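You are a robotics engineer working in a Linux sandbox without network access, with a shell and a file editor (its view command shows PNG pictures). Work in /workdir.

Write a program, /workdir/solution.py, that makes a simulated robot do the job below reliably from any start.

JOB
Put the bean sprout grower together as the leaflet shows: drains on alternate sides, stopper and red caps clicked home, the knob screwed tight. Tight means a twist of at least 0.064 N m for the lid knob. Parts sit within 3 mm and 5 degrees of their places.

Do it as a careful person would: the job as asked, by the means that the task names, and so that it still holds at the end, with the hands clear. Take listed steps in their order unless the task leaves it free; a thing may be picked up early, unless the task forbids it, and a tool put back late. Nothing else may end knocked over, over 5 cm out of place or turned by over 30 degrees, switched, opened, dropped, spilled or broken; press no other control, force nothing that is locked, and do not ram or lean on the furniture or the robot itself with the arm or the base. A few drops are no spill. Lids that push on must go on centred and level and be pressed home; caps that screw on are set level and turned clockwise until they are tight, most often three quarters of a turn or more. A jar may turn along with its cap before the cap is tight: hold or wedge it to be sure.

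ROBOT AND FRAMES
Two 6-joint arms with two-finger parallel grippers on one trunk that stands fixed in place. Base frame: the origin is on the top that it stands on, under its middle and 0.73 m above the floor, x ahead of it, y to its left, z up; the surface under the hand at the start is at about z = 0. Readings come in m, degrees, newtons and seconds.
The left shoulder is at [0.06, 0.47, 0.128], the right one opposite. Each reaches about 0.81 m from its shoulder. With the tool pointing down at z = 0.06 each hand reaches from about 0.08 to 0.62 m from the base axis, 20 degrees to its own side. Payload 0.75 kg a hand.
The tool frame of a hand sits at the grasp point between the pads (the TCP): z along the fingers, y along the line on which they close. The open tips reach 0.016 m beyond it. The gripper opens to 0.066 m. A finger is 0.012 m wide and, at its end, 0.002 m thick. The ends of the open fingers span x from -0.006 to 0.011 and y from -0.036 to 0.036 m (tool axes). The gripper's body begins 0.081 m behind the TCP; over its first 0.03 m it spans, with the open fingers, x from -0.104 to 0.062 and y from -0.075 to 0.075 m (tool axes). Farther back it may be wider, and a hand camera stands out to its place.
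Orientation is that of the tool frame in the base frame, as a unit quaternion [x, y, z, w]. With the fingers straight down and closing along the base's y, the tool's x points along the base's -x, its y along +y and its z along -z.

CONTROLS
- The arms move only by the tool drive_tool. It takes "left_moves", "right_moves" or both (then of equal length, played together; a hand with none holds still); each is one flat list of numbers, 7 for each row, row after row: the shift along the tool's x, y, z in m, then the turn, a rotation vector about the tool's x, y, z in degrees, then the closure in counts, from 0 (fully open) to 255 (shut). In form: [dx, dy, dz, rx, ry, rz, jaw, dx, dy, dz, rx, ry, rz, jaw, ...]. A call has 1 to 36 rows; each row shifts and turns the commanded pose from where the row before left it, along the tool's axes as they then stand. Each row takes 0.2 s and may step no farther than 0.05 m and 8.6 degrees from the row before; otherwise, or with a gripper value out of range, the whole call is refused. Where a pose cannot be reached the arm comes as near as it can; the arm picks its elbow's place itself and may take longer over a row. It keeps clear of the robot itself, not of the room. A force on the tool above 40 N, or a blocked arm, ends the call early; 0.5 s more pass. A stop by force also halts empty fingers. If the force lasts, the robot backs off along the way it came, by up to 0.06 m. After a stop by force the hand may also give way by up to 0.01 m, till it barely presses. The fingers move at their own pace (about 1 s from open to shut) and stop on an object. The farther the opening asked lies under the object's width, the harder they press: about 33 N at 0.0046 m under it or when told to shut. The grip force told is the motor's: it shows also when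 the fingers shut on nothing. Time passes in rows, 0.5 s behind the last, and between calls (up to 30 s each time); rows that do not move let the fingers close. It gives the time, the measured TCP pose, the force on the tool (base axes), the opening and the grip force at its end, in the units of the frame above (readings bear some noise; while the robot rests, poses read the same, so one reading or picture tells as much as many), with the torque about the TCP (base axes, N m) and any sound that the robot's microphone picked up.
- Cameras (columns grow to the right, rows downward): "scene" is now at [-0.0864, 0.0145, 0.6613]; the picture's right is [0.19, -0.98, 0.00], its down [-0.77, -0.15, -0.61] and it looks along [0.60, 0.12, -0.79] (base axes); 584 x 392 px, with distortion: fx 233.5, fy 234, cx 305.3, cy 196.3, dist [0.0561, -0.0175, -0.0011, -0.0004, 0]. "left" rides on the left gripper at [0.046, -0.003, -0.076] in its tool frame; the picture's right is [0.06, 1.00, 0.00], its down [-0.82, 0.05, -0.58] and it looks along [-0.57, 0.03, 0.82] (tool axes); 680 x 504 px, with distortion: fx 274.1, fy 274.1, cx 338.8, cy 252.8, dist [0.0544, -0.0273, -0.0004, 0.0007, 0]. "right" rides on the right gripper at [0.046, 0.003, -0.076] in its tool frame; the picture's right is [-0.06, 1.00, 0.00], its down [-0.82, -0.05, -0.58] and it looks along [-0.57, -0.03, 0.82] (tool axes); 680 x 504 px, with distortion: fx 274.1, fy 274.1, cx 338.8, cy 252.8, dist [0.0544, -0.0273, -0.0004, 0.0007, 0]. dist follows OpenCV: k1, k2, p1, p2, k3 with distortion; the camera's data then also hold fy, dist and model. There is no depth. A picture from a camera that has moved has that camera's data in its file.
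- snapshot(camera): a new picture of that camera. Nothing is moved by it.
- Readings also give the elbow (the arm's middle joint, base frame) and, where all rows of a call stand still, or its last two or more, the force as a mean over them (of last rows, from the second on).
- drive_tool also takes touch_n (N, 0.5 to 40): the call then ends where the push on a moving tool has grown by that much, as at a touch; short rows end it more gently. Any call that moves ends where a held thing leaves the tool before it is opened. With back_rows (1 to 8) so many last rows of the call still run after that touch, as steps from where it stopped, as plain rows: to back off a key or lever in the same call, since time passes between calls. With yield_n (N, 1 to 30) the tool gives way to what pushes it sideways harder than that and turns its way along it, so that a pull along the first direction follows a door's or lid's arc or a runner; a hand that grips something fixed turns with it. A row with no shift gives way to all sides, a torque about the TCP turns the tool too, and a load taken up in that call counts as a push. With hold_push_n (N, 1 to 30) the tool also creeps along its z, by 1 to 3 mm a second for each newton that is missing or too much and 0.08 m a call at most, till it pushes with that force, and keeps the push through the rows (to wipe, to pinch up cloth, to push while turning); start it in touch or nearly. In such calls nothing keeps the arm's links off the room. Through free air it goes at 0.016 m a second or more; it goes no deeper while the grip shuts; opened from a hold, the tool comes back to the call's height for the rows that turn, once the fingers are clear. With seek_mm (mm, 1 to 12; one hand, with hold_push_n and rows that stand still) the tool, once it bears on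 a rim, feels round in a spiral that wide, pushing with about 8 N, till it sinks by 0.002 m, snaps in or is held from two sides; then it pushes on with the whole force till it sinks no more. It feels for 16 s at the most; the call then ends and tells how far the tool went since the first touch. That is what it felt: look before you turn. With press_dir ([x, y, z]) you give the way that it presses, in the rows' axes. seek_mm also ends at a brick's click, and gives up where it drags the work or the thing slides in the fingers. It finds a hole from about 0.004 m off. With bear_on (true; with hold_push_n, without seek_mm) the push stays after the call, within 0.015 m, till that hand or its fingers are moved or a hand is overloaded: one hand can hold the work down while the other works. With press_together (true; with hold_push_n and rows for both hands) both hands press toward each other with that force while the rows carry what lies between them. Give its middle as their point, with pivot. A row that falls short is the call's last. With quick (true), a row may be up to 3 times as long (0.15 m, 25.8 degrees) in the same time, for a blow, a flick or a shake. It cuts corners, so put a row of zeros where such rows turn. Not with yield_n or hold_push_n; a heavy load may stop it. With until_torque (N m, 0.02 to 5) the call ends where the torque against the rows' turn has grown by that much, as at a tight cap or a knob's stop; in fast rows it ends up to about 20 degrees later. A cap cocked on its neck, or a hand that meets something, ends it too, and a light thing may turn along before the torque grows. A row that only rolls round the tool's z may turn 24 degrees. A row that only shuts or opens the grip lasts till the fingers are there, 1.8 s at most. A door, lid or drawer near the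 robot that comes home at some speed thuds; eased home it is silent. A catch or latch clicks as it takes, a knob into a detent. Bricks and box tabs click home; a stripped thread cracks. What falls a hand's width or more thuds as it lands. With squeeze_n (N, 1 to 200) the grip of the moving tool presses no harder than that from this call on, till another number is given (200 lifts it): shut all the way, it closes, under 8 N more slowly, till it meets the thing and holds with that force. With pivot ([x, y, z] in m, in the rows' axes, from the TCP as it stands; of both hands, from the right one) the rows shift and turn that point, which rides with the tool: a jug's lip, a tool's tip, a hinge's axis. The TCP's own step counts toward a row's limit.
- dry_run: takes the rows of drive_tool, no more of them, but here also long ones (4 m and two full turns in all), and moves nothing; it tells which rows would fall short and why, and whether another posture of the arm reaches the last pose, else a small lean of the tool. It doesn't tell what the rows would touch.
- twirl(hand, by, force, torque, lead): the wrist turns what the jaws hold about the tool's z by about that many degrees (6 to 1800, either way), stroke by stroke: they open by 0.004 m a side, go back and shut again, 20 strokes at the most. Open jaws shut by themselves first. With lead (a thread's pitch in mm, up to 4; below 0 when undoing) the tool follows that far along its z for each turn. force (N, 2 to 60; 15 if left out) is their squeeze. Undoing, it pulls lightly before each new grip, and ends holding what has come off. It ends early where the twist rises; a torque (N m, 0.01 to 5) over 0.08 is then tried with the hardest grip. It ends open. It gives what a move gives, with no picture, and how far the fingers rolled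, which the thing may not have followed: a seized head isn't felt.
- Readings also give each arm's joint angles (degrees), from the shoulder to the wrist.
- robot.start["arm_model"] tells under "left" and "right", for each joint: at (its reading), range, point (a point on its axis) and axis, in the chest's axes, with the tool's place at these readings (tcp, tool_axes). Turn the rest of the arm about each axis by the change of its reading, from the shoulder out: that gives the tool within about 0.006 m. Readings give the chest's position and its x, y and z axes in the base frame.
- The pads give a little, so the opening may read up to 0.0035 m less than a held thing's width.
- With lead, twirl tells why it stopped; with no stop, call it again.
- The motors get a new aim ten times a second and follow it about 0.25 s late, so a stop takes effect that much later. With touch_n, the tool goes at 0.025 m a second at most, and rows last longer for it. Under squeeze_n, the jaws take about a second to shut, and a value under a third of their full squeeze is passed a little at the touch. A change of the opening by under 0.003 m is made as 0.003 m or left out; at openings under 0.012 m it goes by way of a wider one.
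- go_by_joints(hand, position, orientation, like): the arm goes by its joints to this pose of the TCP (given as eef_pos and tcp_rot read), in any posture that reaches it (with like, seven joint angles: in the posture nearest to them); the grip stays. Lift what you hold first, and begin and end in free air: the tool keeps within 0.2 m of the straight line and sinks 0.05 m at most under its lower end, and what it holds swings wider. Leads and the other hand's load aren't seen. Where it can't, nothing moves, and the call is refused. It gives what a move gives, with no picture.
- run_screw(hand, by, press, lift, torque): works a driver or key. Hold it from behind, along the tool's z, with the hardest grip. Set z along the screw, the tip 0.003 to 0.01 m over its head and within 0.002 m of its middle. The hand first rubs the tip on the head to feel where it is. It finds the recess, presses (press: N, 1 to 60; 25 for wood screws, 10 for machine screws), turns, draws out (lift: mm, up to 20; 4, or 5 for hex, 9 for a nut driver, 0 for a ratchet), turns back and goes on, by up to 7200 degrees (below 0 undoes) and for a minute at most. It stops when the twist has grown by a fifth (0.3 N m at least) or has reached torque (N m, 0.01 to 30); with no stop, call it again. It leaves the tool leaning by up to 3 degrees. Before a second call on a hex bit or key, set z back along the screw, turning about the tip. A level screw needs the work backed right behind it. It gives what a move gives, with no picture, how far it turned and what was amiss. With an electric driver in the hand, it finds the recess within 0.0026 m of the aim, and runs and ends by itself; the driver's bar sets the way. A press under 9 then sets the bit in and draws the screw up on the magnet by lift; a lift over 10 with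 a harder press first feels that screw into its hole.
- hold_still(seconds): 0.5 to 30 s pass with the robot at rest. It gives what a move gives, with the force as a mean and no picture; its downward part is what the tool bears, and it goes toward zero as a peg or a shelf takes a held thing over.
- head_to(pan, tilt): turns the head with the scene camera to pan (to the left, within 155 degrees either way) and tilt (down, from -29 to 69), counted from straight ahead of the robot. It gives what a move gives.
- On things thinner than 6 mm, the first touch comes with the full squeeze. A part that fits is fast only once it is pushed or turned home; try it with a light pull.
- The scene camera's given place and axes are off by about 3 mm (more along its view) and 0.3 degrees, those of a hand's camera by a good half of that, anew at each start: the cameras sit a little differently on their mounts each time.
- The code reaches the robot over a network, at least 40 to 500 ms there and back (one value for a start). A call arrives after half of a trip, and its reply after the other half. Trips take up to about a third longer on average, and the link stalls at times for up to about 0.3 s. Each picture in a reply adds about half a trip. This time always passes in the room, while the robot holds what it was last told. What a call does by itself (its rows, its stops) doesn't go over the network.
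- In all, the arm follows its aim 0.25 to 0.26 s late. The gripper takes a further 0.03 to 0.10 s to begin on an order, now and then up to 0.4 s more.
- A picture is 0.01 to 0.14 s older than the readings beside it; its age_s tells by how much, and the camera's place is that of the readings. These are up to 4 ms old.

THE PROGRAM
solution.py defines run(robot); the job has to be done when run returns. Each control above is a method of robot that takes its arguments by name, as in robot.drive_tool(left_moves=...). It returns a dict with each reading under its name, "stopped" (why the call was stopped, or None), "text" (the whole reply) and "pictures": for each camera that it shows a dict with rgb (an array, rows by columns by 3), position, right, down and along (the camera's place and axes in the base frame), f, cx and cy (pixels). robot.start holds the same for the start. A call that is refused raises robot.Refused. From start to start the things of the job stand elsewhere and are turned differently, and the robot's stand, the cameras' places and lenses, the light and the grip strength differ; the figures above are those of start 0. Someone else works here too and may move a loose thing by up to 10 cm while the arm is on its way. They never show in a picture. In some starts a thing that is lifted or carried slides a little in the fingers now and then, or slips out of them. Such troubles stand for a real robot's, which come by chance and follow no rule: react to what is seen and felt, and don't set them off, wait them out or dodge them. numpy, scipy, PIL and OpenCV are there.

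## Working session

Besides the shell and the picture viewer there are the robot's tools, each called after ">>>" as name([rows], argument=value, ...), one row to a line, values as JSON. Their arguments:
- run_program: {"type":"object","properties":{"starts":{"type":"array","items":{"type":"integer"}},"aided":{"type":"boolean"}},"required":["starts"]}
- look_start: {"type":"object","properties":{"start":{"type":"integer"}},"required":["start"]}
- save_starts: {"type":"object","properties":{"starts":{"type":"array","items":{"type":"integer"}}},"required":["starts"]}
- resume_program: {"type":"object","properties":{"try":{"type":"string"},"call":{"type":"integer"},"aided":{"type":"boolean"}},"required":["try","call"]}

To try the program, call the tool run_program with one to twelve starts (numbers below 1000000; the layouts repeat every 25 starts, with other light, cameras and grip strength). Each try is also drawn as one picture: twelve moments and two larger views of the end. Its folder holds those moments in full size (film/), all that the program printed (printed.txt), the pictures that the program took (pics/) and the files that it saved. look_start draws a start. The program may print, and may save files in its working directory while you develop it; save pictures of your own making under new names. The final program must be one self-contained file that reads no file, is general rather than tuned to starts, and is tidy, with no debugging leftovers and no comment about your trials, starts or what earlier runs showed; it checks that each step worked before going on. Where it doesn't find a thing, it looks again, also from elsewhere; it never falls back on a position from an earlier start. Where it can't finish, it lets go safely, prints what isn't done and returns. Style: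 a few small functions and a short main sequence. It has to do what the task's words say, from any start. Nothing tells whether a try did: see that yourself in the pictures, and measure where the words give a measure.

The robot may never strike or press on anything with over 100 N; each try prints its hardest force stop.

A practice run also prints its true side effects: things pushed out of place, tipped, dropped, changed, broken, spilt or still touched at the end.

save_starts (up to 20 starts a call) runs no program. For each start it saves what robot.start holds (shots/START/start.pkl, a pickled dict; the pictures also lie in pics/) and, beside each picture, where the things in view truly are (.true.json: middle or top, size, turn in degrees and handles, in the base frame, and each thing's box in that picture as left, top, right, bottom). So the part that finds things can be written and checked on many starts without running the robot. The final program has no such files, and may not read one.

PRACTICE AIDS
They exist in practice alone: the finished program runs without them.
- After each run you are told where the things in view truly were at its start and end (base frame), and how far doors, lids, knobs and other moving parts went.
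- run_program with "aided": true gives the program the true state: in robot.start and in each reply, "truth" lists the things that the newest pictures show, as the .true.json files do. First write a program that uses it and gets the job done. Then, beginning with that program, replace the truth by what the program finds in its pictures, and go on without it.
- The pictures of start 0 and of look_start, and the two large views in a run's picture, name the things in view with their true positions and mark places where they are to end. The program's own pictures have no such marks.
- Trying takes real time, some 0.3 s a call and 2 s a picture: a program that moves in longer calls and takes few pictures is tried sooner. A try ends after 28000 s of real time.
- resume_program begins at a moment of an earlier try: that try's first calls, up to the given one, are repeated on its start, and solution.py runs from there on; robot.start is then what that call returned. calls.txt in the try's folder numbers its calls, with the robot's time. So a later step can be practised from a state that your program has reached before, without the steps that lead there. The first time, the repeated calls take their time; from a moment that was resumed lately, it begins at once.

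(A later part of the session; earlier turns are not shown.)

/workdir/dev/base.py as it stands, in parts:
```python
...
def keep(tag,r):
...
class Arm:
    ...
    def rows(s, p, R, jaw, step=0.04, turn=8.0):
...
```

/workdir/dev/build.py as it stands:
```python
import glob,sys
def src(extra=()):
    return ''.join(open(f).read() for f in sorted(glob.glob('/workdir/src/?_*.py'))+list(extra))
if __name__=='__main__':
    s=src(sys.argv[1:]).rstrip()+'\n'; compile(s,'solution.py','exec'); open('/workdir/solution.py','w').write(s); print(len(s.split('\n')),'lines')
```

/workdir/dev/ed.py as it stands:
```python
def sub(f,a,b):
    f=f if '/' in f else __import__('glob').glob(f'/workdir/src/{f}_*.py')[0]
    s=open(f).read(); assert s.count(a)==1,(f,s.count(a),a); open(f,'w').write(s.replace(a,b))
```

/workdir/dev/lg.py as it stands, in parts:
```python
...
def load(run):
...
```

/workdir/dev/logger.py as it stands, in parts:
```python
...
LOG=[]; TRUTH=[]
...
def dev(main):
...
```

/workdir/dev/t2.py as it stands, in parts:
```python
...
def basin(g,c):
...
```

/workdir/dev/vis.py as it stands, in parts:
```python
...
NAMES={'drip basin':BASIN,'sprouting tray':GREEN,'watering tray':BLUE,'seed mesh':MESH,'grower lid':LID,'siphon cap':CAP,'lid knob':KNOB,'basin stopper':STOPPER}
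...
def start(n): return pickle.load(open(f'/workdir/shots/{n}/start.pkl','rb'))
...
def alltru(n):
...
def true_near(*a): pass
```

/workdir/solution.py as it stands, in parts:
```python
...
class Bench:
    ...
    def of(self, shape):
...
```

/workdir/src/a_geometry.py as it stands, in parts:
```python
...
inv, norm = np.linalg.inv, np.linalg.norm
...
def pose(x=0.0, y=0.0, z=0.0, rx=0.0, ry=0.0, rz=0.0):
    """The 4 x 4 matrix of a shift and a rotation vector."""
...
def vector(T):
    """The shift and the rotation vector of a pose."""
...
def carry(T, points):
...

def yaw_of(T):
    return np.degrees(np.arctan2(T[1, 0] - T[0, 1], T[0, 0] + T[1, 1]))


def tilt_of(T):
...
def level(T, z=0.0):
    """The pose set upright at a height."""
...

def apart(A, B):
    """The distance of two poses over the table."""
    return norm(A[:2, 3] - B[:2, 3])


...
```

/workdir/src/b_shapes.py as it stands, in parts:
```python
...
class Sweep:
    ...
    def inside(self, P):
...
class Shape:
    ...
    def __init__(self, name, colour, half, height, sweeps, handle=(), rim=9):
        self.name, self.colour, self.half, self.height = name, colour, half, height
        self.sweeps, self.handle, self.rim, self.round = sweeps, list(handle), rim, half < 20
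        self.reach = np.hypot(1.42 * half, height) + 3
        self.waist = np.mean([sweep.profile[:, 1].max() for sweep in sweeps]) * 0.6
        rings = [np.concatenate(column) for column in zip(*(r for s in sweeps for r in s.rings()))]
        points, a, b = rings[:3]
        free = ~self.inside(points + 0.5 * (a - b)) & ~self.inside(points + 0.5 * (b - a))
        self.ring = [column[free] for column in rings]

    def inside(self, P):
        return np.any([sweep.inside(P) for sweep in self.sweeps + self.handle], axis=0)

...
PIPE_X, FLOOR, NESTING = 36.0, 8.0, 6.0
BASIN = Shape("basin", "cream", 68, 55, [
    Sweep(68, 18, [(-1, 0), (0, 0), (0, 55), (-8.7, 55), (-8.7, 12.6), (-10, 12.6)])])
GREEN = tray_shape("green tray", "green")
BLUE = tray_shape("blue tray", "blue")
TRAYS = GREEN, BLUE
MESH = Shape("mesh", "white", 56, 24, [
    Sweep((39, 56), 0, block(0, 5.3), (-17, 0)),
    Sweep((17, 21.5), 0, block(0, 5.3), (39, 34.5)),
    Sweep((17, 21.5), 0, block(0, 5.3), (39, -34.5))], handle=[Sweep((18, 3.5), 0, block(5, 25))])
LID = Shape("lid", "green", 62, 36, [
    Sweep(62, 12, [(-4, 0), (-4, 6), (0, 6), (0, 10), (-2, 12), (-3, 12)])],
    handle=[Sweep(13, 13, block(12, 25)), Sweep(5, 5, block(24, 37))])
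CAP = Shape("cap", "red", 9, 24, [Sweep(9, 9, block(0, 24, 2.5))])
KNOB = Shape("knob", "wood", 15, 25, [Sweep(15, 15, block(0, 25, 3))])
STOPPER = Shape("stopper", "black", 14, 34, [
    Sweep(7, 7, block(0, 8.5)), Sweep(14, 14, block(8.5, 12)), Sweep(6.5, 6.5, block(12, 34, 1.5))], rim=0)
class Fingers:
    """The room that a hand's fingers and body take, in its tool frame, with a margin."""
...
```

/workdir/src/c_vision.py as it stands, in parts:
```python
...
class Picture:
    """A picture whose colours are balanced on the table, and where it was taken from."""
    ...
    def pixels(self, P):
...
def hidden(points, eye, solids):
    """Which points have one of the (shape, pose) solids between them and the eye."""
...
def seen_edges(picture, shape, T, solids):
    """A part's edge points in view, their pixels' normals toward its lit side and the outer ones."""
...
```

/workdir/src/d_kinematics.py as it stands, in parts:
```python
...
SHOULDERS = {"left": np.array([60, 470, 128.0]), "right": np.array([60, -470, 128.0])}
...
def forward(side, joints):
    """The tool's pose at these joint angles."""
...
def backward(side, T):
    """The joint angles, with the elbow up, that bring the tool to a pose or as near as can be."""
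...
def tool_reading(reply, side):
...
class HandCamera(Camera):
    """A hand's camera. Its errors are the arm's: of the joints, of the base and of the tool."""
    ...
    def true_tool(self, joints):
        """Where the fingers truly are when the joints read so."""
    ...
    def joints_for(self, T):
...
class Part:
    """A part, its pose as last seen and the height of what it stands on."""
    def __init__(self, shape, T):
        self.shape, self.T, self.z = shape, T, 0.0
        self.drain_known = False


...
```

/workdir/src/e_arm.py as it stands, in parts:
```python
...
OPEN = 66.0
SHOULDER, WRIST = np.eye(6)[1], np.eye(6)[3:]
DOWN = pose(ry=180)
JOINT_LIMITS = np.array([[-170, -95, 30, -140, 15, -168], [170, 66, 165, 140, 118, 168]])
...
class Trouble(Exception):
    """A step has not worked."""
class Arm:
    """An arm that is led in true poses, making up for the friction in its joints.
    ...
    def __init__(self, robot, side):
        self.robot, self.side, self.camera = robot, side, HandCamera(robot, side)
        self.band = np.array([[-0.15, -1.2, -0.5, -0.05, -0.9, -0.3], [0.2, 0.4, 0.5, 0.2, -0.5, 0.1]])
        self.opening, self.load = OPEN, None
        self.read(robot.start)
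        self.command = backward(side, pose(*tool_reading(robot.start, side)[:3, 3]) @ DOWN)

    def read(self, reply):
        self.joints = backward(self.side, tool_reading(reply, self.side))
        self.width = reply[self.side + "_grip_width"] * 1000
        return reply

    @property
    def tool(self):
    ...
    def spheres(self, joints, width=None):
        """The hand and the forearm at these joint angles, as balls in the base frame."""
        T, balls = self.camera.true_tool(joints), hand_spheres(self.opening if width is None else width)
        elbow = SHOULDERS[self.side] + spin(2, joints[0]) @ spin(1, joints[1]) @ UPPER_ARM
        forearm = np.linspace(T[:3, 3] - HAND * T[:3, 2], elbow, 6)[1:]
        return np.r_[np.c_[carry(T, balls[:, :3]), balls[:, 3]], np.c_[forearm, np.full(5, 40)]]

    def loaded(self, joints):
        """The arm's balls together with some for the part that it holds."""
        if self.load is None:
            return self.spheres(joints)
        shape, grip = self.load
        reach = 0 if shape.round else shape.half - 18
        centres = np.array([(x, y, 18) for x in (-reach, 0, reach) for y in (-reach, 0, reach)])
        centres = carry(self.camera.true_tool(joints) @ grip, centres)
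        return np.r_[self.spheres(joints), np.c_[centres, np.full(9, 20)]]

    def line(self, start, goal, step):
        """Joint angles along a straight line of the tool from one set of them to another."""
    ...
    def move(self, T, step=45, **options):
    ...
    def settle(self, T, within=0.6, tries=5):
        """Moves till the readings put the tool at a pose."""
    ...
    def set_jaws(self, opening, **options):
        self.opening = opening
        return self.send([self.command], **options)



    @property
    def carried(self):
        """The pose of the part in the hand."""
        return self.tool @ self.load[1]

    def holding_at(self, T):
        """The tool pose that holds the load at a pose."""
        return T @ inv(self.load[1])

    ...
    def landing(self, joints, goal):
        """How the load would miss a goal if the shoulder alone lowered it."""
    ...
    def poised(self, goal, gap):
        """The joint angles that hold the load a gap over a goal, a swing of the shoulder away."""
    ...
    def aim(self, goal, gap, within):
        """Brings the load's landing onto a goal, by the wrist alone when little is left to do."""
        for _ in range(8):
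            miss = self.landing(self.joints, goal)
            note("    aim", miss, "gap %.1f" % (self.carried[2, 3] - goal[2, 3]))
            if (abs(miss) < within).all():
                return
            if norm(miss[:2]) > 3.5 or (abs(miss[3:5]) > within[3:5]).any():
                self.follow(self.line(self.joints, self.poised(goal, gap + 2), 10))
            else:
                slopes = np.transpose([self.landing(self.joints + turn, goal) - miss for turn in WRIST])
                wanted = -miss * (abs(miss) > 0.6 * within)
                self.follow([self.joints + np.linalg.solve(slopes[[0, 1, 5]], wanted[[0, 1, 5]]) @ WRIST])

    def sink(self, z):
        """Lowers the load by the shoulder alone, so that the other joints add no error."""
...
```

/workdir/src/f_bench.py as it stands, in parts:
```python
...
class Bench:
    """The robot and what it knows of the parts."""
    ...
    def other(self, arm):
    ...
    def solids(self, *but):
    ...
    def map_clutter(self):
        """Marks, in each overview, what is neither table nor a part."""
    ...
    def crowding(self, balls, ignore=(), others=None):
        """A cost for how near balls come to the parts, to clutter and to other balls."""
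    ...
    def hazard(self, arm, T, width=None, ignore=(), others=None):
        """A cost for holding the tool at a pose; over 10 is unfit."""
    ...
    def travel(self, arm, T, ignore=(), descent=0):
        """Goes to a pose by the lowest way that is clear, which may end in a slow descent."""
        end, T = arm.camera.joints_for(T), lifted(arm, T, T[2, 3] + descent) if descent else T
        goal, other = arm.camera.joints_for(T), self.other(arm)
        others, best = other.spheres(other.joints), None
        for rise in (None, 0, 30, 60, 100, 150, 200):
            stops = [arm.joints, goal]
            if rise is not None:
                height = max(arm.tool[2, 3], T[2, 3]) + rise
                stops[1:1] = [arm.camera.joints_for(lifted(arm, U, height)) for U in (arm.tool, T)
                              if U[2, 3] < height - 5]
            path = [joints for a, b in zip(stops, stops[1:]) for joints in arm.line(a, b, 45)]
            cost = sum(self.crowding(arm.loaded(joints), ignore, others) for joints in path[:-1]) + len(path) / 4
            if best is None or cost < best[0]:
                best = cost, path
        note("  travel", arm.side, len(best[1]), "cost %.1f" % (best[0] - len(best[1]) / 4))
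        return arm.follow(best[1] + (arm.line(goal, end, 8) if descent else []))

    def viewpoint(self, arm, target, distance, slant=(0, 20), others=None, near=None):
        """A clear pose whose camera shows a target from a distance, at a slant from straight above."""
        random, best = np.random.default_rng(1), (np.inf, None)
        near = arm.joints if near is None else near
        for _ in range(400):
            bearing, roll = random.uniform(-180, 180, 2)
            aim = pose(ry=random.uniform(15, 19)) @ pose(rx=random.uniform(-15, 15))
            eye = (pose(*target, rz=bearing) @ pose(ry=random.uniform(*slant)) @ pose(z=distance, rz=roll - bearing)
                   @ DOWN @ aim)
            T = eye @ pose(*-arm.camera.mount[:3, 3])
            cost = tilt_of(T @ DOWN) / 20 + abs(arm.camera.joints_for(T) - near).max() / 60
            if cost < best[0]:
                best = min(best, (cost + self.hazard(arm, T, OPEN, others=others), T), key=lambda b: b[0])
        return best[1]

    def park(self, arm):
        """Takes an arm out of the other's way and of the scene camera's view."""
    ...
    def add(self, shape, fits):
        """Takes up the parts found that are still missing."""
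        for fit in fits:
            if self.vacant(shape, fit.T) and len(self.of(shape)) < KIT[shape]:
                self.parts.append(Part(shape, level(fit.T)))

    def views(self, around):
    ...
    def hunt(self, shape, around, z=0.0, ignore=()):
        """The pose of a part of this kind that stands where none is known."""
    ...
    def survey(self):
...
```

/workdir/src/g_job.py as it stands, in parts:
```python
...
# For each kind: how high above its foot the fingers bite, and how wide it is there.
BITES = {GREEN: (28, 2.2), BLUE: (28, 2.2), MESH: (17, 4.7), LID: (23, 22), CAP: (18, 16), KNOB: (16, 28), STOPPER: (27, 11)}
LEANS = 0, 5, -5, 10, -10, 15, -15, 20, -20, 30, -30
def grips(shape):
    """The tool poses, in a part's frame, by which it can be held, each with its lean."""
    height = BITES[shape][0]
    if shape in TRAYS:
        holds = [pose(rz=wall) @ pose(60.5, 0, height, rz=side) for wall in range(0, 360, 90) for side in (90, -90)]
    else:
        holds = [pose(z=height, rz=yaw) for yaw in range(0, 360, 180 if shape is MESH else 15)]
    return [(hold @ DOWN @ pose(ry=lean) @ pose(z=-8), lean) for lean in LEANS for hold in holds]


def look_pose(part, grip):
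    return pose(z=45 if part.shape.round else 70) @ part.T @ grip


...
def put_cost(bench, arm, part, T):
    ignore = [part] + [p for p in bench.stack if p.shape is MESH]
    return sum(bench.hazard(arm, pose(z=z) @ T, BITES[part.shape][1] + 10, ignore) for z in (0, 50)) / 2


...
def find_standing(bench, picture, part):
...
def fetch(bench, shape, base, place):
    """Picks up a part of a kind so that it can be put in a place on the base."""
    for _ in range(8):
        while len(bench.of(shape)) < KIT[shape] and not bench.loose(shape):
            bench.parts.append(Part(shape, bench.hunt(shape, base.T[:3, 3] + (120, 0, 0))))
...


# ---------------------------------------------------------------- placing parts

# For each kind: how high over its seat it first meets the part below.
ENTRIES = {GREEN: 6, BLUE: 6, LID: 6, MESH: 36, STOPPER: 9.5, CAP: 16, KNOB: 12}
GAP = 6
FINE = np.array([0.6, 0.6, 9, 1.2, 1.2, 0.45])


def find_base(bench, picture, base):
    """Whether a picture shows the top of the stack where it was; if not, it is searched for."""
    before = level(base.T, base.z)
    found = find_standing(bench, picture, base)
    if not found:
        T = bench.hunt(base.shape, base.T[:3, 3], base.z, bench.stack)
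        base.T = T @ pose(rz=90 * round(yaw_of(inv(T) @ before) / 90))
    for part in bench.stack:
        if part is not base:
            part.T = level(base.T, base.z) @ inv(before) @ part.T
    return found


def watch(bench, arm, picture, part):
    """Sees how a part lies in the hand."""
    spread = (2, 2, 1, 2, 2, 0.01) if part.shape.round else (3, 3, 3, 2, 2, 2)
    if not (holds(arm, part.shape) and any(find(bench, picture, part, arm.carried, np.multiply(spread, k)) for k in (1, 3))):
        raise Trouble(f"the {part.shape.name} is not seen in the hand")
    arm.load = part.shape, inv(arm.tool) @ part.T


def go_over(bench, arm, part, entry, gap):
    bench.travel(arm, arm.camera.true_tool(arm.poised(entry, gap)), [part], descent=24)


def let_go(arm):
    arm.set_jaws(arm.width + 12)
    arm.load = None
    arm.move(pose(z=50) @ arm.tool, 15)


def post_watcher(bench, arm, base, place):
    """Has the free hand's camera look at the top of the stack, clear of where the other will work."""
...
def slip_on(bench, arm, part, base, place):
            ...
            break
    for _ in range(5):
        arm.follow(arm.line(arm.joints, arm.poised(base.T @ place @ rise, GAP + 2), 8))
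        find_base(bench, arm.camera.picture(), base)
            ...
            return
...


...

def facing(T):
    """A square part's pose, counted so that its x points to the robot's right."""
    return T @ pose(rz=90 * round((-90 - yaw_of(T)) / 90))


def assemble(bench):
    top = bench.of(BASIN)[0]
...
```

```bash
cd /workdir/dev; cat > q3.py <<'E'
from vis import *
L=load('016')
for side in('left','right'):
    X=[];Y=[]
    for r in L[1:140]:
        if r['call']!='drive_tool' or side+'_moves' not in r['kw']: continue
        q=backward(side,tool_reading(r,side)); cmd=r['state']['arms'][side][1]
        T=forward(side,q); J=np.zeros((6,6))
        for k in range(6):
            U=forward(side,q+0.01*np.eye(6)[k]); J[:3,k]=(U-T)[:3,3]/1000/np.radians(0.01); J[3:,k]=Rotation.from_matrix(U[:3,:3]@T[:3,:3].T).as_rotvec()/np.radians(0.01)
        W=np.r_[r[side+'_contact_force'],r[side+'_ft_torque']]
        X.append(cmd-q); Y.append(-J.T@W)
        if abs(W[2])>11: print(side,r['n'],'lead',X[-1],'tau',Y[-1],W[:3])
    X=np.array(X);Y=np.array(Y)
    for k in range(6):
        p=np.polyfit(X[:,k],Y[:,k],1); print(side,k,'Nm/deg %.3f off %.2f rms %.2f  (range %.2f..%.2f)'%(p[0],p[1],np.std(Y[:,k]-np.polyval(p,X[:,k])),X[:,k].min(),X[:,k].max()))
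E
python3 q3.py
```

```text
left 39 lead [ 0.09  0.76  0.75  0.03 -1.66 -0.07] tau [-0.34  5.64  2.34  0.02 -0.91 -0.  ] [-0.2  2.4 12.2]
left 40 lead [ 0.02  1.08  0.88  0.12 -1.9   0.13] tau [-0.54  9.02  4.54  0.07 -0.72  0.01] [ 0.8  1.  18.7]
left 41 lead [-0.02  1.43  0.82  0.15 -2.09  0.14] tau [-0.49 10.2   4.43  0.03 -1.42  0.03] [-0.4  3.6 21.8]
left 122 lead [ 0.05  0.93  0.67 -0.23 -1.24 -0.16] tau [ 0.31  8.66  5.55 -0.16  0.6   0.  ] [ 0.9 -4.4 16.1]
left 123 lead [ 0.06  1.26  0.71 -0.28 -1.51 -0.12] tau [-0.03  9.72  5.59 -0.27  0.04  0.01] [ 0.6 -1.8 18.4]
left 0 Nm/deg 0.008 off -0.08 rms 0.42  (range -5.62..0.36)
left 1 Nm/deg 1.936 off 1.00 rms 2.33  (range -1.90..1.48)
left 2 Nm/deg 2.535 off -0.13 rms 1.91  (range -2.08..1.34)
left 3 Nm/deg 0.038 off -0.01 rms 0.16  (range -0.35..6.90)
left 4 Nm/deg 0.252 off 0.02 rms 1.32  (range -6.07..0.00)
left 5 Nm/deg 0.000 off 0.01 rms 0.02  (range -1.00..40.67)
right 103 lead [-0.06  0.48  1.26  0.39 -1.88  0.24] tau [-0.08  7.37  4.99  0.12  0.32  0.01] [ 2.   5.4 14.9]
right 0 Nm/deg 0.996 off -0.05 rms 0.36  (range -0.43..0.44)
right 1 Nm/deg 1.065 off 0.83 rms 1.66  (range -1.89..0.95)
right 2 Nm/deg 2.429 off -1.18 rms 1.94  (range -0.17..1.84)
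right 3 Nm/deg 0.207 off -0.02 rms 0.13  (range -0.27..0.71)
right 4 Nm/deg -0.478 off -0.20 rms 1.58  (range -1.88..-0.58)
right 5 Nm/deg 0.014 off 0.00 rms 0.03  (range -0.89..0.72)
```

```bash
cd /workdir/dev; python3 - <<'E'
from ed import sub
sub('b','''        self.ring = [column[free] for column in rings]
''','''        self.ring = [column[free] for column in rings]
        spread = [0] if self.round else np.linspace(20 - half, half - 20, 4)
        self.balls = np.array([(x, y, 18, 20) for x in spread for y in spread], float)
''')
sub('a','''def yaw_of(T):''','''def carry_balls(T, balls):
    return np.c_[carry(T, balls[:, :3]), balls[:, 3]]


def yaw_of(T):''')
sub('e','''        return np.r_[np.c_[carry(T, balls[:, :3]), balls[:, 3]], np.c_[forearm, np.full(5, 40)]]''','''        return np.r_[carry_balls(T, balls), np.c_[forearm, np.full(5, 40)]]''')
sub('e','''        reach = 0 if shape.round else shape.half - 18
        centres = np.array([(x, y, 18) for x in (-reach, 0, reach) for y in (-reach, 0, reach)])
        centres = carry(self.camera.true_tool(joints) @ grip, centres)
        return np.r_[self.spheres(joints), np.c_[centres, np.full(9, 20)]]
''','''        return np.r_[self.spheres(joints), carry_balls(self.camera.true_tool(joints) @ grip, shape.balls)]
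''')
sub('e','''        self.opening, self.load = OPEN, None
''','''        self.opening, self.load, self.snapped = OPEN, None, False
''')
sub('e','''        self.width = reply[self.side + "_grip_width"] * 1000
''','''        self.width = reply[self.side + "_grip_width"] * 1000
        self.snapped |= "snap" in reply["text"]
''')
sub('e','''        return self.send([self.command], **options)



''','''        return self.send([self.command], **options)

    def push(self, depth):
        """Commands the tool deeper than before, so that it presses harder on what it stands on."""
        lead = self.camera.joints_for(pose(z=-depth) @ self.tool) - self.joints
        return self.send([self.command + lead] * 2)

    def ease(self):
        """Stops pressing."""
        return self.send([self.joints + self.band.mean(0)])

''')
sub('e','''        for _ in range(8):
            miss = self.landing(self.joints, goal)''','''        for _ in range(5):
            miss = self.landing(self.joints, goal)''')
sub('e','''                slopes = np.transpose([self.landing(self.joints + turn, goal) - miss for turn in WRIST])
                wanted = -miss * (abs(miss) > 0.6 * within)
                self.follow([self.joints + np.linalg.solve(slopes[[0, 1, 5]], wanted[[0, 1, 5]]) @ WRIST])
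''','''                self.trim(goal, -miss * (abs(miss) > 0.6 * within))

    def trim(self, goal, change):
        """Shifts and turns the load's landing in the plane of a goal, by the wrist alone."""
        miss, planar = self.landing(self.joints, goal), [0, 1, 5]
        slopes = np.transpose([self.landing(self.joints + turn, goal) - miss for turn in WRIST])
        self.follow([self.joints + np.linalg.solve(slopes[planar], change[planar]) @ WRIST])
''')
sub('f','''            path = [joints for a, b in zip(stops, stops[1:]) for joints in arm.line(a, b, 45)]
            cost = sum(self.crowding(arm.loaded(joints), ignore, others) for joints in path[:-1]) + len(path) / 4
''','''            path = [joints for a, b in zip(stops, stops[1:]) for joints in arm.line(a, b, 45) + [b]]
            cost = sum(self.crowding(arm.loaded(joints), ignore, others) for joints in path[:-2]) + len(path) / 4
''')
sub('f','''        return arm.follow(best[1] + (arm.line(goal, end, 8) if descent else []))''','''        return arm.follow(best[1] + arm.line(goal, end, 8) if descent else best[1][:-1])''')
sub('f','''    def viewpoint(self, arm, target, distance, slant=(0, 20), others=None, near=None):''','''    def viewpoint(self, arm, target, distance, slant=(0, 20), others=None, near=None, screens=()):''')
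sub('f','''            if cost < best[0]:
                best = min(''','''            if cost < best[0]:
                cost += 10 * hidden(target + 0.8 * GREEN.balls[:, :3] * (1.8, 1.8, 0), eye[:3, 3], screens).mean()
                best = min(''')
sub('f','''                self.parts.append(Part(shape, level(fit.T)))
''','''                self.parts.append(Part(shape, level(fit.T)))
''')
sub('d','''        self.shape, self.T, self.z = shape, T, 0.0
''','''        self.shape, self.T, self.z = shape, T if shape is MESH else facing(T), 0.0
''')
sub('a','''def apart(A, B):''','''def facing(T):
    """A square part's pose, counted so that its x points to the robot's right."""
    return T @ pose(rz=90 * round((-90 - yaw_of(T)) / 90))


def apart(A, B):''')
s=open('/workdir/src/g_job.py').read()
head=s[:s.index('# ---------------------------------------------------------------- placing parts')]
open('/workdir/src/g_job.py','w').write(head)
sub('g','''BITES = {GREEN: (28, 2.2), BLUE''','''BITES = {BASIN: (39, 8), GREEN: (28, 2.2), BLUE''')
sub('g','''    height = BITES[shape][0]
    if shape in TRAYS:
        holds = [pose(rz=wall) @ pose(60.5, 0, height, rz=side) for wall in range(0, 360, 90) for side in (90, -90)]''','''    height, width = BITES[shape]
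    if shape in (BASIN, *TRAYS):
        holds = [pose(rz=wall) @ pose(shape.half - 0.4 - width / 2, 0, height, rz=side)
                 for wall in range(0, 360, 90) for side in (90, -90)]''')
sub('g','''def look_pose(part, grip):''','''def upright(T):
    """A tool pose turned about its bite till it points straight down."""
    x, y, z = carry(T, np.array([0, 0, 8]))
    return pose(x, y, z, rz=np.degrees(np.arctan2(-T[0, 1], T[1, 1]))) @ DOWN @ pose(z=-8)


def look_pose(part, grip):''')
sub('g','''    return sum(bench.hazard(arm, pose(z=z) @ T, BITES[part.shape][1] + 10, ignore) for z in (0, 50)) / 2''','''    poses = [T, pose(z=50) @ T] + [upright(T)] * part.shape.round
    return sum(bench.hazard(arm, U, BITES[part.shape][1] + 10, ignore) for U in poses) / 2''')
open('/workdir/src/h_place.py','w').write('''# ---------------------------------------------------------------- placing parts

# For each kind: how high over its seat it first meets the part below.
ENTRIES = {GREEN: 6, BLUE: 6, LID: 6, MESH: 36, STOPPER: 9.5, CAP: 16, KNOB: 12}
GAP = 6
FINE = np.array([0.8, 0.8, 9, 1.3, 1.3, 0.5])


def find_base(bench, picture, base):
    """Whether a picture shows the top of the stack where it was; if not, it is searched for."""
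    before = level(base.T, base.z)
    found = find_standing(bench, picture, base)
    if not found:
        T = bench.hunt(base.shape, base.T[:3, 3], base.z, bench.stack)
        base.T = T @ pose(rz=90 * round(yaw_of(inv(T) @ before) / 90))
    for part in bench.stack:
        if part is not base:
            part.T = level(base.T, base.z) @ inv(before) @ part.T
    return found


def watch(bench, arm, picture, part):
    """Sees how a part lies in the hand."""
    spread = (2, 2, 1, 2, 2, 0.01) if part.shape.round else (3, 3, 3, 2, 2, 2)
    if not (holds(arm, part.shape) and any(find(bench, picture, part, arm.carried, np.multiply(spread, k)) for k in (1, 3))):
        raise Trouble(f"the {part.shape.name} is not seen in the hand")
    arm.load = part.shape, inv(arm.tool) @ part.T


def go_over(bench, arm, part, entry, gap):
    bench.travel(arm, arm.camera.true_tool(arm.poised(entry, gap)), [part], descent=24)


def let_go(arm):
    arm.set_jaws(arm.width + 12)
    arm.load = None
    arm.move(pose(z=50) @ arm.tool, 15)


def set_down(bench, arm, part, T):
    """Stands the part in the hand on the table."""
    go_over(bench, arm, part, T, GAP + 2)
    arm.move(arm.holding_at(pose(z=-3) @ T), 4, learn=False)
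    part.T, part.z = level(arm.carried), 0.0
    let_go(arm)


def post_watcher(bench, arm, part, base, place):
    """Has the load wait beside the stack, and the free hand's camera look at the stack's top."""
    watcher = bench.other(arm)
    for _ in range(3):
        T = arm.holding_at(base.T @ place @ pose(z=ENTRIES[part.shape]))
        aside = (SHOULDERS[arm.side] - T[:3, 3]) * (0.28, 0.28, 0) + (0, 0, 30)
        way = [T, arm.holding_at(base.T @ place), pose(z=60) @ T, pose(*aside)  @ T]
        bench.park(watcher)
        bench.travel(arm, way[-1], [part])
        room = np.vstack([arm.loaded(arm.camera.joints_for(U)) for U in way])
        target = base.T[:3, 3] + (0, 0, base.shape.height + 10)
        watcher.opening = OPEN
        bench.travel(watcher, bench.viewpoint(watcher, target, 240, (40, 55), room, screens=[(Fingers(0), T)]))
        part.T = arm.carried
        if find_base(bench, watcher.camera.picture(), base):
            return watcher
    raise Trouble("the stack is not seen well")


def sits(part, goal, within=2.0):
    miss = vector(inv(goal) @ part.T)
    note("  sits", miss, true_near(part.shape, part.T))
    return norm(miss[:2]) < 4 and abs(miss[2]) < within and norm(miss[3:5]) < within and abs(miss[5]) < 4


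def ease_in(bench, arm, watcher, part, inside):
    """Lowers a load past the rim. While an edge rests on the rim, it is shifted toward its low side."""
    for depth in (2, 4, 6, 7):
        arm.sink(inside[2, 3] - depth)
        find(bench, watcher.camera.picture(), part, arm.carried, (3, 3, 3, 4, 4, 1))
        miss = inv(inside) @ part.T
        note("  sunk", vector(miss), vector(inv(inside) @ arm.carried), true_near(part.shape, part.T))
        if miss[2, 3] + part.shape.half * abs(miss[2, :2]).sum() < 0.6 * NESTING:
            return True
        if tilt_of(miss) < 1:
            return False
        arm.trim(inside, np.r_[1.6 * miss[:2, 2] / norm(miss[:2, 2]), np.zeros(4)])
    return False


def nest(bench, arm, part, base, place):
    """Lowers a tray, mesh or lid into the top of the stack while the other hand's camera watches."""
    watcher = post_watcher(bench, arm, part, base, place)
    goal = base.T @ place
    entry = goal @ pose(z=ENTRIES[part.shape])
    go_over(bench, arm, part, entry, GAP + 2)
    for _ in range(4):
        for _ in range(3):
            watch(bench, arm, watcher.camera.picture(), part)
            if (abs(arm.landing(arm.joints, entry)) < 1.2 * FINE).all():
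                break
            arm.aim(entry, GAP, FINE)
        note("  landing", arm.landing(arm.joints, entry), true_near(part.shape, part.T), true_near(base.shape, base.T))
        if ease_in(bench, arm, watcher, part, entry @ pose(z=-NESTING)):
            break
        arm.follow(arm.line(arm.joints, arm.poised(entry, GAP + 4), 6))
    else:
        raise Trouble(f"the {part.shape.name} does not go in")
    if part.shape is MESH:
        arm.move(pose(z=(goal - arm.carried)[2, 3] - 1) @ arm.tool, 5, learn=False)
        note("  down", vector(inv(goal) @ arm.carried))
    let_go(arm)
    picture = watcher.camera.picture()
    bench.park(watcher)
    if not (find(bench, picture, part, goal, (2, 2, 2, 2, 2, 2)) and sits(part, goal)):
        note("  NOT SITTING")


def slip_on(bench, arm, part, base, place):
    """Brings a small part into its hole or onto its peg, by the camera of the hand that holds it."""
    rise = pose(z=ENTRIES[part.shape])
    for _ in range(3):
        go_over(bench, arm, part, base.T @ place @ rise, 45)
        picture = arm.camera.picture()
        watch(bench, arm, picture, part)
        if find_base(bench, picture, base):
            break
    for _ in range(5):
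        arm.follow(arm.line(arm.joints, arm.poised(base.T @ place @ rise, GAP + 2), 8))
        find_base(bench, arm.camera.picture(), base)
        goal = base.T @ place
        arm.aim(goal @ rise, GAP, FINE * (0.8, 0.8, 1, 1.2, 1.2, 9))
        note("  landing", arm.landing(arm.joints, goal @ rise), true_near(part.shape, arm.carried), true_near(base.shape, base.T))
        arm.sink((goal @ rise)[2, 3] - 8)
        arm.move(arm.holding_at(goal @ pose(z=-2)), 4, learn=False)
        note("  sunk", vector(inv(goal) @ arm.carried))
        if (arm.carried - goal)[2, 3] < ENTRIES[part.shape] - 4:
            return
    raise Trouble(f"the {part.shape.name} does not go on")


def grip_upright(arm):
    """Takes a new, upright hold of a small part that stands on its peg."""
    if tilt_of(arm.tool @ DOWN) > 3:
        carried = arm.carried
        arm.ease()
        arm.set_jaws(arm.width + 10)
        arm.settle(upright(arm.tool), 0.8, 3)
        arm.set_jaws(0)
        arm.load = arm.load[0], inv(arm.tool) @ carried


def click_home(bench, arm, part, base, place):
    """Fits the stopper or a cap and pushes ever harder till it snaps in."""
    arm.snapped = False
    slip_on(bench, arm, part, base, place)
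    if not arm.snapped:
        grip_upright(arm)
    for _ in range(9):
        if arm.snapped:
            arm.ease()
            return let_go(arm)
        arm.push(4)
        note("  push", vector(inv(base.T @ place) @ arm.carried), LOG[-1][arm.side + "_contact_force"])
    raise Trouble(f"the {part.shape.name} does not snap in")


def screw_home(bench, arm, part, base, place):
    slip_on(bench, arm, part, base, place)
    note("KNOB ON", bench.robot.n)


def put(bench, shape, base, place, fit):
    """Takes a part of a kind and fits it in a place on the base."""
    note("=====", shape.name, bench.robot.n)
    arm, part, turned = fetch(bench, shape, base, place)
    fit(bench, arm, part, base, turned)
    part.T, part.z = base.T @ turned, base.z + place[2, 3]
    bench.stack.append(part)
    return part


def work_spot(bench, basin):
    """A spot with room for the basin, where both hands reach the top of the finished stack."""
    def cost(T):
        near, far = sorted(norm((T[:3, 3] - shoulder)[:2]) for shoulder in SHOULDERS.values())
        room = bench.crowding(carry_balls(T, BASIN.balls + (0, 0, 0, 8)), [basin])
        return room + max(near - 480, 0) / 5 + max(far - 510, 0) / 20 + abs(T[0, 3] - 200) / 40

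    return min((pose(x, y, rz=yaw) for x in range(180, 330, 10) for y in range(-90, 91, 6)
                for yaw in (-90, yaw_of(basin.T))), key=cost)


def assemble(bench):
    spot = work_spot(bench, bench.of(BASIN)[0])
    note("spot", vector(spot))
    arm, top, _ = fetch(bench, BASIN, Part(BASIN, spot), inv(facing(spot)) @ spot)
    set_down(bench, arm, top, spot)
    bench.stack = [top]
    put(bench, STOPPER, top, pose(z=3), click_home)
    for shape, turn in ((GREEN, 0), (GREEN, 180), (GREEN, 180), (BLUE, 180)):
        top = put(bench, shape, top, pose(z=top.shape.height - NESTING, rz=turn), nest)
        if shape is GREEN:
            put(bench, MESH, top, pose(z=FLOOR), nest)
        put(bench, CAP, top, pose(PIPE_X, 0, FLOOR), click_home)
    top = put(bench, LID, top, pose(z=top.shape.height - NESTING, rz=180), nest)
    put(bench, KNOB, top, pose(z=24), screw_home)
''')
E
cat > fake.py <<'E'
"""kinematic dry run: perfect perception, reports path costs and views"""
from vis import *
import vis
class R:
    def __init__(s,st): s.start=st; s.n=0
def trial(n,verbose=False,shake=None):
    st=start(n); b=Bench(R(st)); b.parts=[Part(s,T) for s,T in alltru(n)]; b.map_clutter()
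    out=[]; rows=[0]; cur=['']
    vis.LOG=[{'left_contact_force':0,'right_contact_force':0}]
    def note(*a):
        if verbose: print(*a)
        if a[0]=='=====': cur[0]=a[1][0].upper(); out.append('|'+cur[0])
        if a[0]=='spot': out.append('spot(%d,%d,%d)'%tuple(a[1][[0,1,5]]))
        if a[0]=='plan' and (a[1]>30 or a[7]>16): out.append('plan%s%.0f/%.0f'%(a[2][0],a[1],a[7]))
        if a[0]=='  travel' and float(a[3].split()[1])>8: out.append('trav%s%s'%(a[1][0],a[3].split()[1]))
    vis.note=note
    def send(arm,cmds,**o):
        rows[0]+=len(cmds)+3
        for c in cmds:
            if (c<np.array([-175,-104,14,-175,-105,-175])).any() or (c>np.array([175,70,178,175,126,175])).any(): out.append('LIMIT%s'%c.round()); break
        arm.command=cmds[-1]; arm.joints=cmds[-1].copy(); arm.width=arm.opening if arm.opening>0 else arm.bite
        return {'text':''}
    Arm.send=send
    def follow(arm,path,learn=True,**o): return send(arm,path)
    Arm.follow=follow
    def push(arm,d): arm.snapped=True
    Arm.push=push; Arm.ease=lambda a:None
    def picture(cam,shot=None):
        arm=b.left if cam.name=='left' else b.right
        p=Picture.__new__(Picture); p.shot=st['pictures'][cam.name]; p.place=arm.tool@cam.mount; p.size=np.array([680,504]); rows[0]+=3; return p
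    HandCamera.picture=picture
    def find(bench,pic,part,prior,spread):
        c=len(seen_edges(pic,part.shape,prior,bench.solids(part))[0]); part.T=prior
        for a in b.arms: a.bite=BITES[part.shape][1] if a.load is None else a.bite
        if verbose: print('   see',part.shape.name,c)
        if c<(35 if part.shape.round else 50): out.append('see%s%d'%(part.shape.name[0],c))
        return True
    vis.find=find; vis.pipe_turn=lambda *a:0
    t0=time.process_time()
    try:
        for a in b.arms: a.bite=0; a.band*=0; b.park(a)
        b.clutter=b.clutter+[mk(b,n)]
        assemble(b)
        for a in b.arms: b.park(a)
    except Trouble as t: out.append('TROUBLE '+str(t))
    print(n,*out,'rows %d cpu %.0fs'%(rows[0],time.process_time()-t0),flush=True)
def mk(b,n):
    # stand-in for the second overview: the start picture with the hands' region cleared
    pic,d=b.clutter[0]; mask=np.uint8(d==0)
    things=json.load(open(f'/workdir/shots/{n}/pics/000_scene.true.json'))['things']; keep=np.zeros_like(mask)
    for t in things:
        if t['name'] not in NAMES:
            l,u,r,v=[int(x) for x in t['box']]; keep[max(u,0):v,max(l,0):r]=1
    inner=np.zeros_like(mask); cv2.fillConvexPoly(inner,cv2.convexHull(np.int32(pic.pixels(np.array([(x,y,0) for x in(170,750) for y in(-520,520)],float)))),1)
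    mask[(inner>0)&(keep==0)]=0
    return pic,cv2.distanceTransform(1-mask,cv2.DIST_L2,3)
if __name__=='__main__':
    v='-v' in sys.argv
    for n in [int(a) for a in sys.argv[1:] if a!='-v'] or range(25): trial(n,v)
E
python3 -c "
import json;print(json.load(open('/workdir/shots/4/pics/000_scene.true.json'))['things'][-1])"; python3 fake.py 4 -v | cut -c1-150 | grep -v -e aim -e landing -e sunk -e push -e sits -e down| head -150
```

```text
{'name': 'sprout grower leaflet', 'centre': [0.657, 0.026, 0.133], 'size': [0.42, 0.193, 0.265], 'yaw': -88.0, 'tilt': 0, 'foot_top_z': [0.0, 0.265], 'box': [248, 34, 382, 139]}
  travel left 10 cost 0.0
  travel right 10 cost 0.0
spot [200. -18.   0.   0.   0. -90.]
plan 5.977457653551382 left [ 257.    0.    0.   -0.   -0. -108.] grip -90.00000000000001 0.0 place 0.0Traceback (most recent call last):
  File "/workdir/dev/fake.py", line 59, in <module>
    for n in [int(a) for a in sys.argv[1:] if a!='-v'] or range(25): trial(n,v)
                                                                     ~~~~~^^^^^
  File "/workdir/dev/fake.py", line 43, in trial
    assemble(b)
    ~~~~~~~~^^^
  File "sol", line 1373, in assemble
  File "sol", line 1169, in fetch
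  File "sol", line 1095, in plan
  File "/workdir/dev/fake.py", line 14, in note
    if a[0]=='plan' and (a[1]>30 or a[7]>16): out.append('plan%s%.0f/%.0f'%(a[2][0],a[1],a[7]))
                                    ^^^^^^^
TypeError: '>' not supported between instances of 'str' and 'int'
```

```bash
cd /workdir/dev; sed -i 's/a\[7\]/a[6]/g' fake.py; python3 fake.py 4 -v | cut -c1-150 | grep -v -e aim -e landing -e sunk -e push -e sits -e down| tr '\n' ';' | sed 's/=====/\n/g; s/  */ /g; s/\(\.[0-9]\)[0-9]*/\1/g'
```

```text
 travel left 10 cost 0.0; travel right 10 cost 0.0;spot [200. -18. 0. 0. 0. -90.];plan 5.9 left [ 257. 0. 0. -0. -0. -108.] grip -90.0 0.0 place 0.0; travel left 21 cost 0.0; see basin 122; at grip [-0. 0. -1. -0. 0. -0.]; closed 8; travel left 5 cost 0.0;
 stopper 0;plan 21.7 left [461. 40. 0. 0. 0. -87.] grip 29.9 4.9 place 0.0; travel left 17 cost 0.0; see stopper 77; at grip [-0.0 -0. -1. -0. -0. 0. ]; closed 11; travel left 8 cost 0.1; see stopper 51; see basin 84; see basin 74;
 green tray 0;plan 19.7 left [187. 179. 0. 0. 0. -90.] grip 0.0 0.0 place 0.0; travel left 13 cost 0.0; see green tray 169;plan 19.7 left [187. 179. 0. 0. 0. -90.] grip 0.0 0.0 place 0.0; travel left 9 cost 0.0; see green tray 91; at grip [ 0. 0. -1. -0. -0. 0.]; closed 2.2; travel left 4 cost 0.0; travel right 9 cost 0.0; see basin 225; travel left 7 cost 0.0; see green tray 194; see green tray 168; travel right 9 cost 0.0; see green tray 230;
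 mesh 0;plan 16.2 right [ 270. -165. 0. -0. -0. -94.] grip 180.0 0.0 place 0.0; travel left 10 cost 0.0; travel right 7 cost 0.0; see mesh 124; at grip [ 0. 0. -1. -0. 0. 0.]; closed 4.7; travel right 5 cost 0.0; travel left 11 cost 0.0; see green tray 126; travel right 6 cost 0.0; see mesh 102; see mesh 63; travel left 11 cost 0.1; see mesh 50;
 cap 0;plan 18.0 left [376. 21. 0. 0. 0. -68.] grip 0.0 0.0 place 0.0; travel right 10 cost 0.0; travel left 11 cost 0.0; see cap 70; at grip [-0. 0. -1. -0. -0. -0.]; closed 16; travel left 10 cost 0.0; see cap 47; see green tray 69; see green tray 53;
 green tray 0;plan 20.0 left [428. 169. 0. 0. 0. -87.] grip -90.0 0.0 place 180.0; travel left 20 cost 0.0; see green tray 165;plan 20.0 left [428. 169. 0. 0. 0. -87.] grip -90.0 0.0 place 180.0; travel left 38 cost 0.0; see green tray 91; at grip [-0. -0. -1. 0. -0. -0.]; closed 2.2; travel left 31 cost 0.0; travel right 7 cost 0.0; see green tray 126; travel left 5 cost 0.0; see green tray 177; see green tray 110; travel right 7 cost 0.0; see green tray 126;
 mesh 0;plan 20.0 right [ 420. -160. 0. 0. 0. -84.] grip 0.0 0.0 place 0.0; travel left 12 cost 0.0; travel right 19 cost 0.0; see mesh 116; at grip [-0. -0. -1. 0. -0. 0.]; closed 4.7; travel right 27 cost 0.0; travel left 9 cost 0.0; see green tray 115; travel right 6 cost 0.0; see mesh 108; see mesh 62; travel left 9 cost 0.0; see mesh 56;
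 cap 0;plan 18.9 right [388. -41. 0. 0. 0. -85.] grip 0.0 0.0 place 0.0; travel right 27 cost 0.0; see cap 70; at grip [ 0. -0. -1. 0. -0. 0.]; closed 16; travel right 28 cost 0.0; see cap 48; see green tray 70; see green tray 54;
 green tray 0;plan 21.0 left [255. 330. 0. 0. 0. -85.] grip 0.0 4.9 place 180.0; travel right 10 cost 0.0; travel left 14 cost 0.0; see green tray 166;plan 21.0 left [255. 330. 0. 0. 0. -85.] grip 0.0 4.9 place 180.0; travel left 20 cost 0.0; see green tray 89; at grip [-0.0 -0. -1. -0. -0. 0. ]; closed 2.2; travel left 8 cost 0.0; travel right 9 cost 0.0; see green tray 123; travel left 7 cost 0.0; see green tray 191; see green tray 200; travel right 9 cost 0.0; see green tray 230;
 mesh 0;plan 20.0 right [ 312. -321. 0. -0. -0. -109.] grip 180.0 0.0 place 0.0; travel left 10 cost 0.0; travel right 6 cost 0.0; see mesh 124; at grip [-0. 0. -1. -0. 0. -0.]; closed 4.7; travel right 8 cost 0.0; travel left 9 cost 0.0; see green tray 115; travel right 6 cost 0.0; see mesh 94; see mesh 33; travel left 9 cost 0.0; see mesh 50;
 cap 0;plan 21.0 right [464. -59. 0. 0. 0. -75.] grip -30.0 4.9 place -149.9; travel right 27 cost 0.0; see cap 70; at grip [ 0.0 0. -1. 0. -0. -0. ]; closed 16; travel right 29 cost 0.0; see cap 48; see green tray 129; see green tray 116;
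 blue tray 0;plan 20.0 left [420. 341. 0. 0. 0. -88.] grip 90.0 0.0 place 180.0; travel right 9 cost 0.0; travel left 14 cost 0.0; see blue tray 164;plan 20.0 left [420. 341. 0. 0. 0. -88.] grip 90.0 0.0 place 180.0; travel left 8 cost 0.0; see blue tray 156; at grip [-0. 0. -1. 0. -0. -0.]; closed 2.2; travel left 24 cost 0.0; travel right 7 cost 0.0; see green tray 126; travel left 5 cost 0.0; see blue tray 175; see blue tray 110; travel right 7 cost 0.0; see blue tray 126;
 cap 0;plan 20.0 left [ 330. 142. 0. -0. -0. -114.] grip 14.9 0.0 place 165.0; travel left 18 cost 0.0; see cap 70; at grip [ 0. -0. -1. 0. 0. 0.]; closed 16; travel left 12 cost 0.0; see cap 46; see blue tray 126; see blue tray 114;
 lid 0;plan 21.0 right [ 494. -341. 0. 0. 0. -59.] grip 165.0 4.9 place 180.0; travel left 9 cost 0.0; travel right 11 cost 0.0; see lid 81; at grip [-0.0 -0. -1. -0. -0. -0. ]; closed 22; travel right 13 cost 0.0; travel left 17 cost 0.0; see blue tray 117; travel right 6 cost 0.0; see lid 93; see lid 78; travel left 17 cost 0.0; see lid 109;
 knob 0;plan 23.4 right [ 465. -11. 0. -0. -0. -101.] grip -59.9 14.9 place 75.0; travel right 27 cost 0.0; see knob 70; at grip [ 0.2 0. -0.9 -0. -0. -0. ]; closed 28; travel right 38 cost 0.3; see knob 68; see lid 74; see lid 59;KNOB ON 0; travel right 32 cost 0.9;4 spot(200,-18,-89) |S |G |M |C |G |M |C |G |M seem33 |C |B |C |L |K rows 2050 cpu 15s;
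```

```bash
cd /workdir/dev; (python3 fake.py 0 1 2 3 5 6 7 8 9 10 11 12 > p1a.txt 2>&1 &) ; python3 fake.py 13 14 15 16 17 18 19 20 21 22 23 24 > p1b.txt 2>&1; sleep 8; cat p1a.txt p1b.txt
```

```text
0 spot(200,-18,-89) |S |G |M |C |G |M |C |G |M seem33 |C |B |C |L |K planr27/30 rows 1960 cpu 13s
1 spot(200,-24,-89) |S planl24/20 |G |M |C |G |M |C |G |M seem32 seem48 |C |B |C |L |K seel44 rows 2031 cpu 13s
2 spot(200,-18,-89) |S |G |M |C |G |M |C |G |M seem47 |C |B |C |L |K seel44 rows 1952 cpu 13s
3 spot(200,-24,-89) |S |G |M |C |G |M |C |G |M seem47 |C |B |C |L |K seel45 rows 2004 cpu 14s
5 spot(180,6,-92) |S |G |M seem46 |C |G |M |C |G |M seem31 seem49 |C |B |C |L LIMIT[-30. -10.  45.  -0. 145.  15.] |K rows 2065 cpu 15s
6 spot(200,-18,-89) |S |G |M |C |G |M |C |G |M seem32 seem48 |C |B |C |L |K rows 2020 cpu 13s
7 spot(200,-48,-89) |S |G |M seem45 |C |G |M |C |G |M planr37/5 seem30 seem49 |C |B |C |L |K seel47 rows 2051 cpu 14s
8 spot(200,12,-89) |S planl26/20 |G |M |C |G |M |C |G |M |C |B |C |L |K rows 2071 cpu 13s
9 spot(200,-12,-89) |S |G |M |C |G |M |C |G |M seem32 seem48 |C |B |C |L |K planr25/20 rows 2096 cpu 12s
10 spot(190,-24,-102) |S planl24/20 sees31 |G |M seem34 |C |G |M |C |G |M seem24 seem47 |C |B |C |L |K rows 2142 cpu 14s
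11 spot(200,-12,-89) |S |G |M |C |G |M |C |G |M seem32 seem48 |C |B |C |L |K travr13.4 rows 2079 cpu 15s
12 spot(200,-18,-89) |S |G |M |C |G |M |C |G |M seem33 |C |B |C |L |K rows 2075 cpu 13s
13 spot(200,-18,-89) |S |G |M |C |G |M |C |G |M seem32 seem48 |C |B |C |L |K seel45 rows 1937 cpu 16s
14 spot(200,-18,-89) |S |G |M |C |G |M |C |G |M seem33 |C |B |C |L |K rows 2018 cpu 13s
15 spot(200,-18,-89) |S |G |M |C |G |M |C |G |M seem33 |C |B |C |L |K planr25/20 rows 2048 cpu 13s
16 spot(200,-18,-89) |S |G |M |C |G |M |C |G |M planr26/30 |C |B |C planr24/20 |L |K seel49 rows 2136 cpu 15s
17 spot(240,-90,-89) |S planr26/30 |G |M seem49 |C |G |M seem44 |C |G planl70/30 planl70/30 |M seem32 seem48 |C |B planl24/20 planl24/20 |C planr26/30 |L |K rows 2171 cpu 16s
18 spot(290,36,-89) |S |G |M |C |G |M |C |G |M |C |B |C planl28/30 travl13.5 |L planr25/20 |K travl16.7 travl30.9 rows 2077 cpu 14s
19 spot(200,-36,-89) |S |G |M |C |G |M |C |G |M seem32 seem48 |C |B |C |L |K seel49 rows 2097 cpu 13s
20 spot(200,-18,-89) |S |G |M |C |G |M |C |G |M seem47 |C |B |C |L |K rows 2139 cpu 15s
21 spot(200,-18,-89) |S |G |M |C |G |M |C |G |M seem32 seem48 |C |B |C |L |K planr24/20 rows 2089 cpu 14s
22 spot(200,-18,-89) |S |G |M |C |G |M |C |G |M seem32 seem48 |C |B |C |L |K rows 1953 cpu 12s
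23 spot(200,-18,-89) |S |G |M |C |G |M |C |G |M seem32 seem48 |C |B |C |L |K seel39 rows 2051 cpu 13s
24 spot(280,-24,-89) |S |G |M |C |G |M |C |G |M |C |B |C |L |K planr40/30 LIMIT[ 30.  -7.  53.   0. 134. -15.] rows 2146 cpu 14s
```

```bash
cd /workdir/dev; python3 - <<'E'
from ed import sub
sub('f','''            path = [joints for a, b in zip(stops, stops[1:]) for joints in arm.line(a, b, 45) + [b]]
            cost = sum(self.crowding(arm.loaded(joints), ignore, others) for joints in path[:-2]) + len(path) / 4
''','''            legs = [arm.line(a, b, 45) for a, b in zip(stops, stops[1:])]
            path = [joints for leg in legs for joints in leg + leg[-1:]]
            cost = sum(self.crowding(arm.loaded(joints), ignore, others) for joints in path[:-2]) + len(path) / 4
            cost += np.maximum(abs(path - JOINT_LIMITS.mean(0)) - np.ptp(JOINT_LIMITS, axis=0) / 2, 0).sum()
''')
E
cat > m.py <<'E'
def main(robot):
    b=robot.bench=Bench(robot); b.survey(); assemble(b)
    print('DONE',robot.n)
run=dev(main)
E
python3 build.py logger.py m.py
```

```text
1442 lines
```

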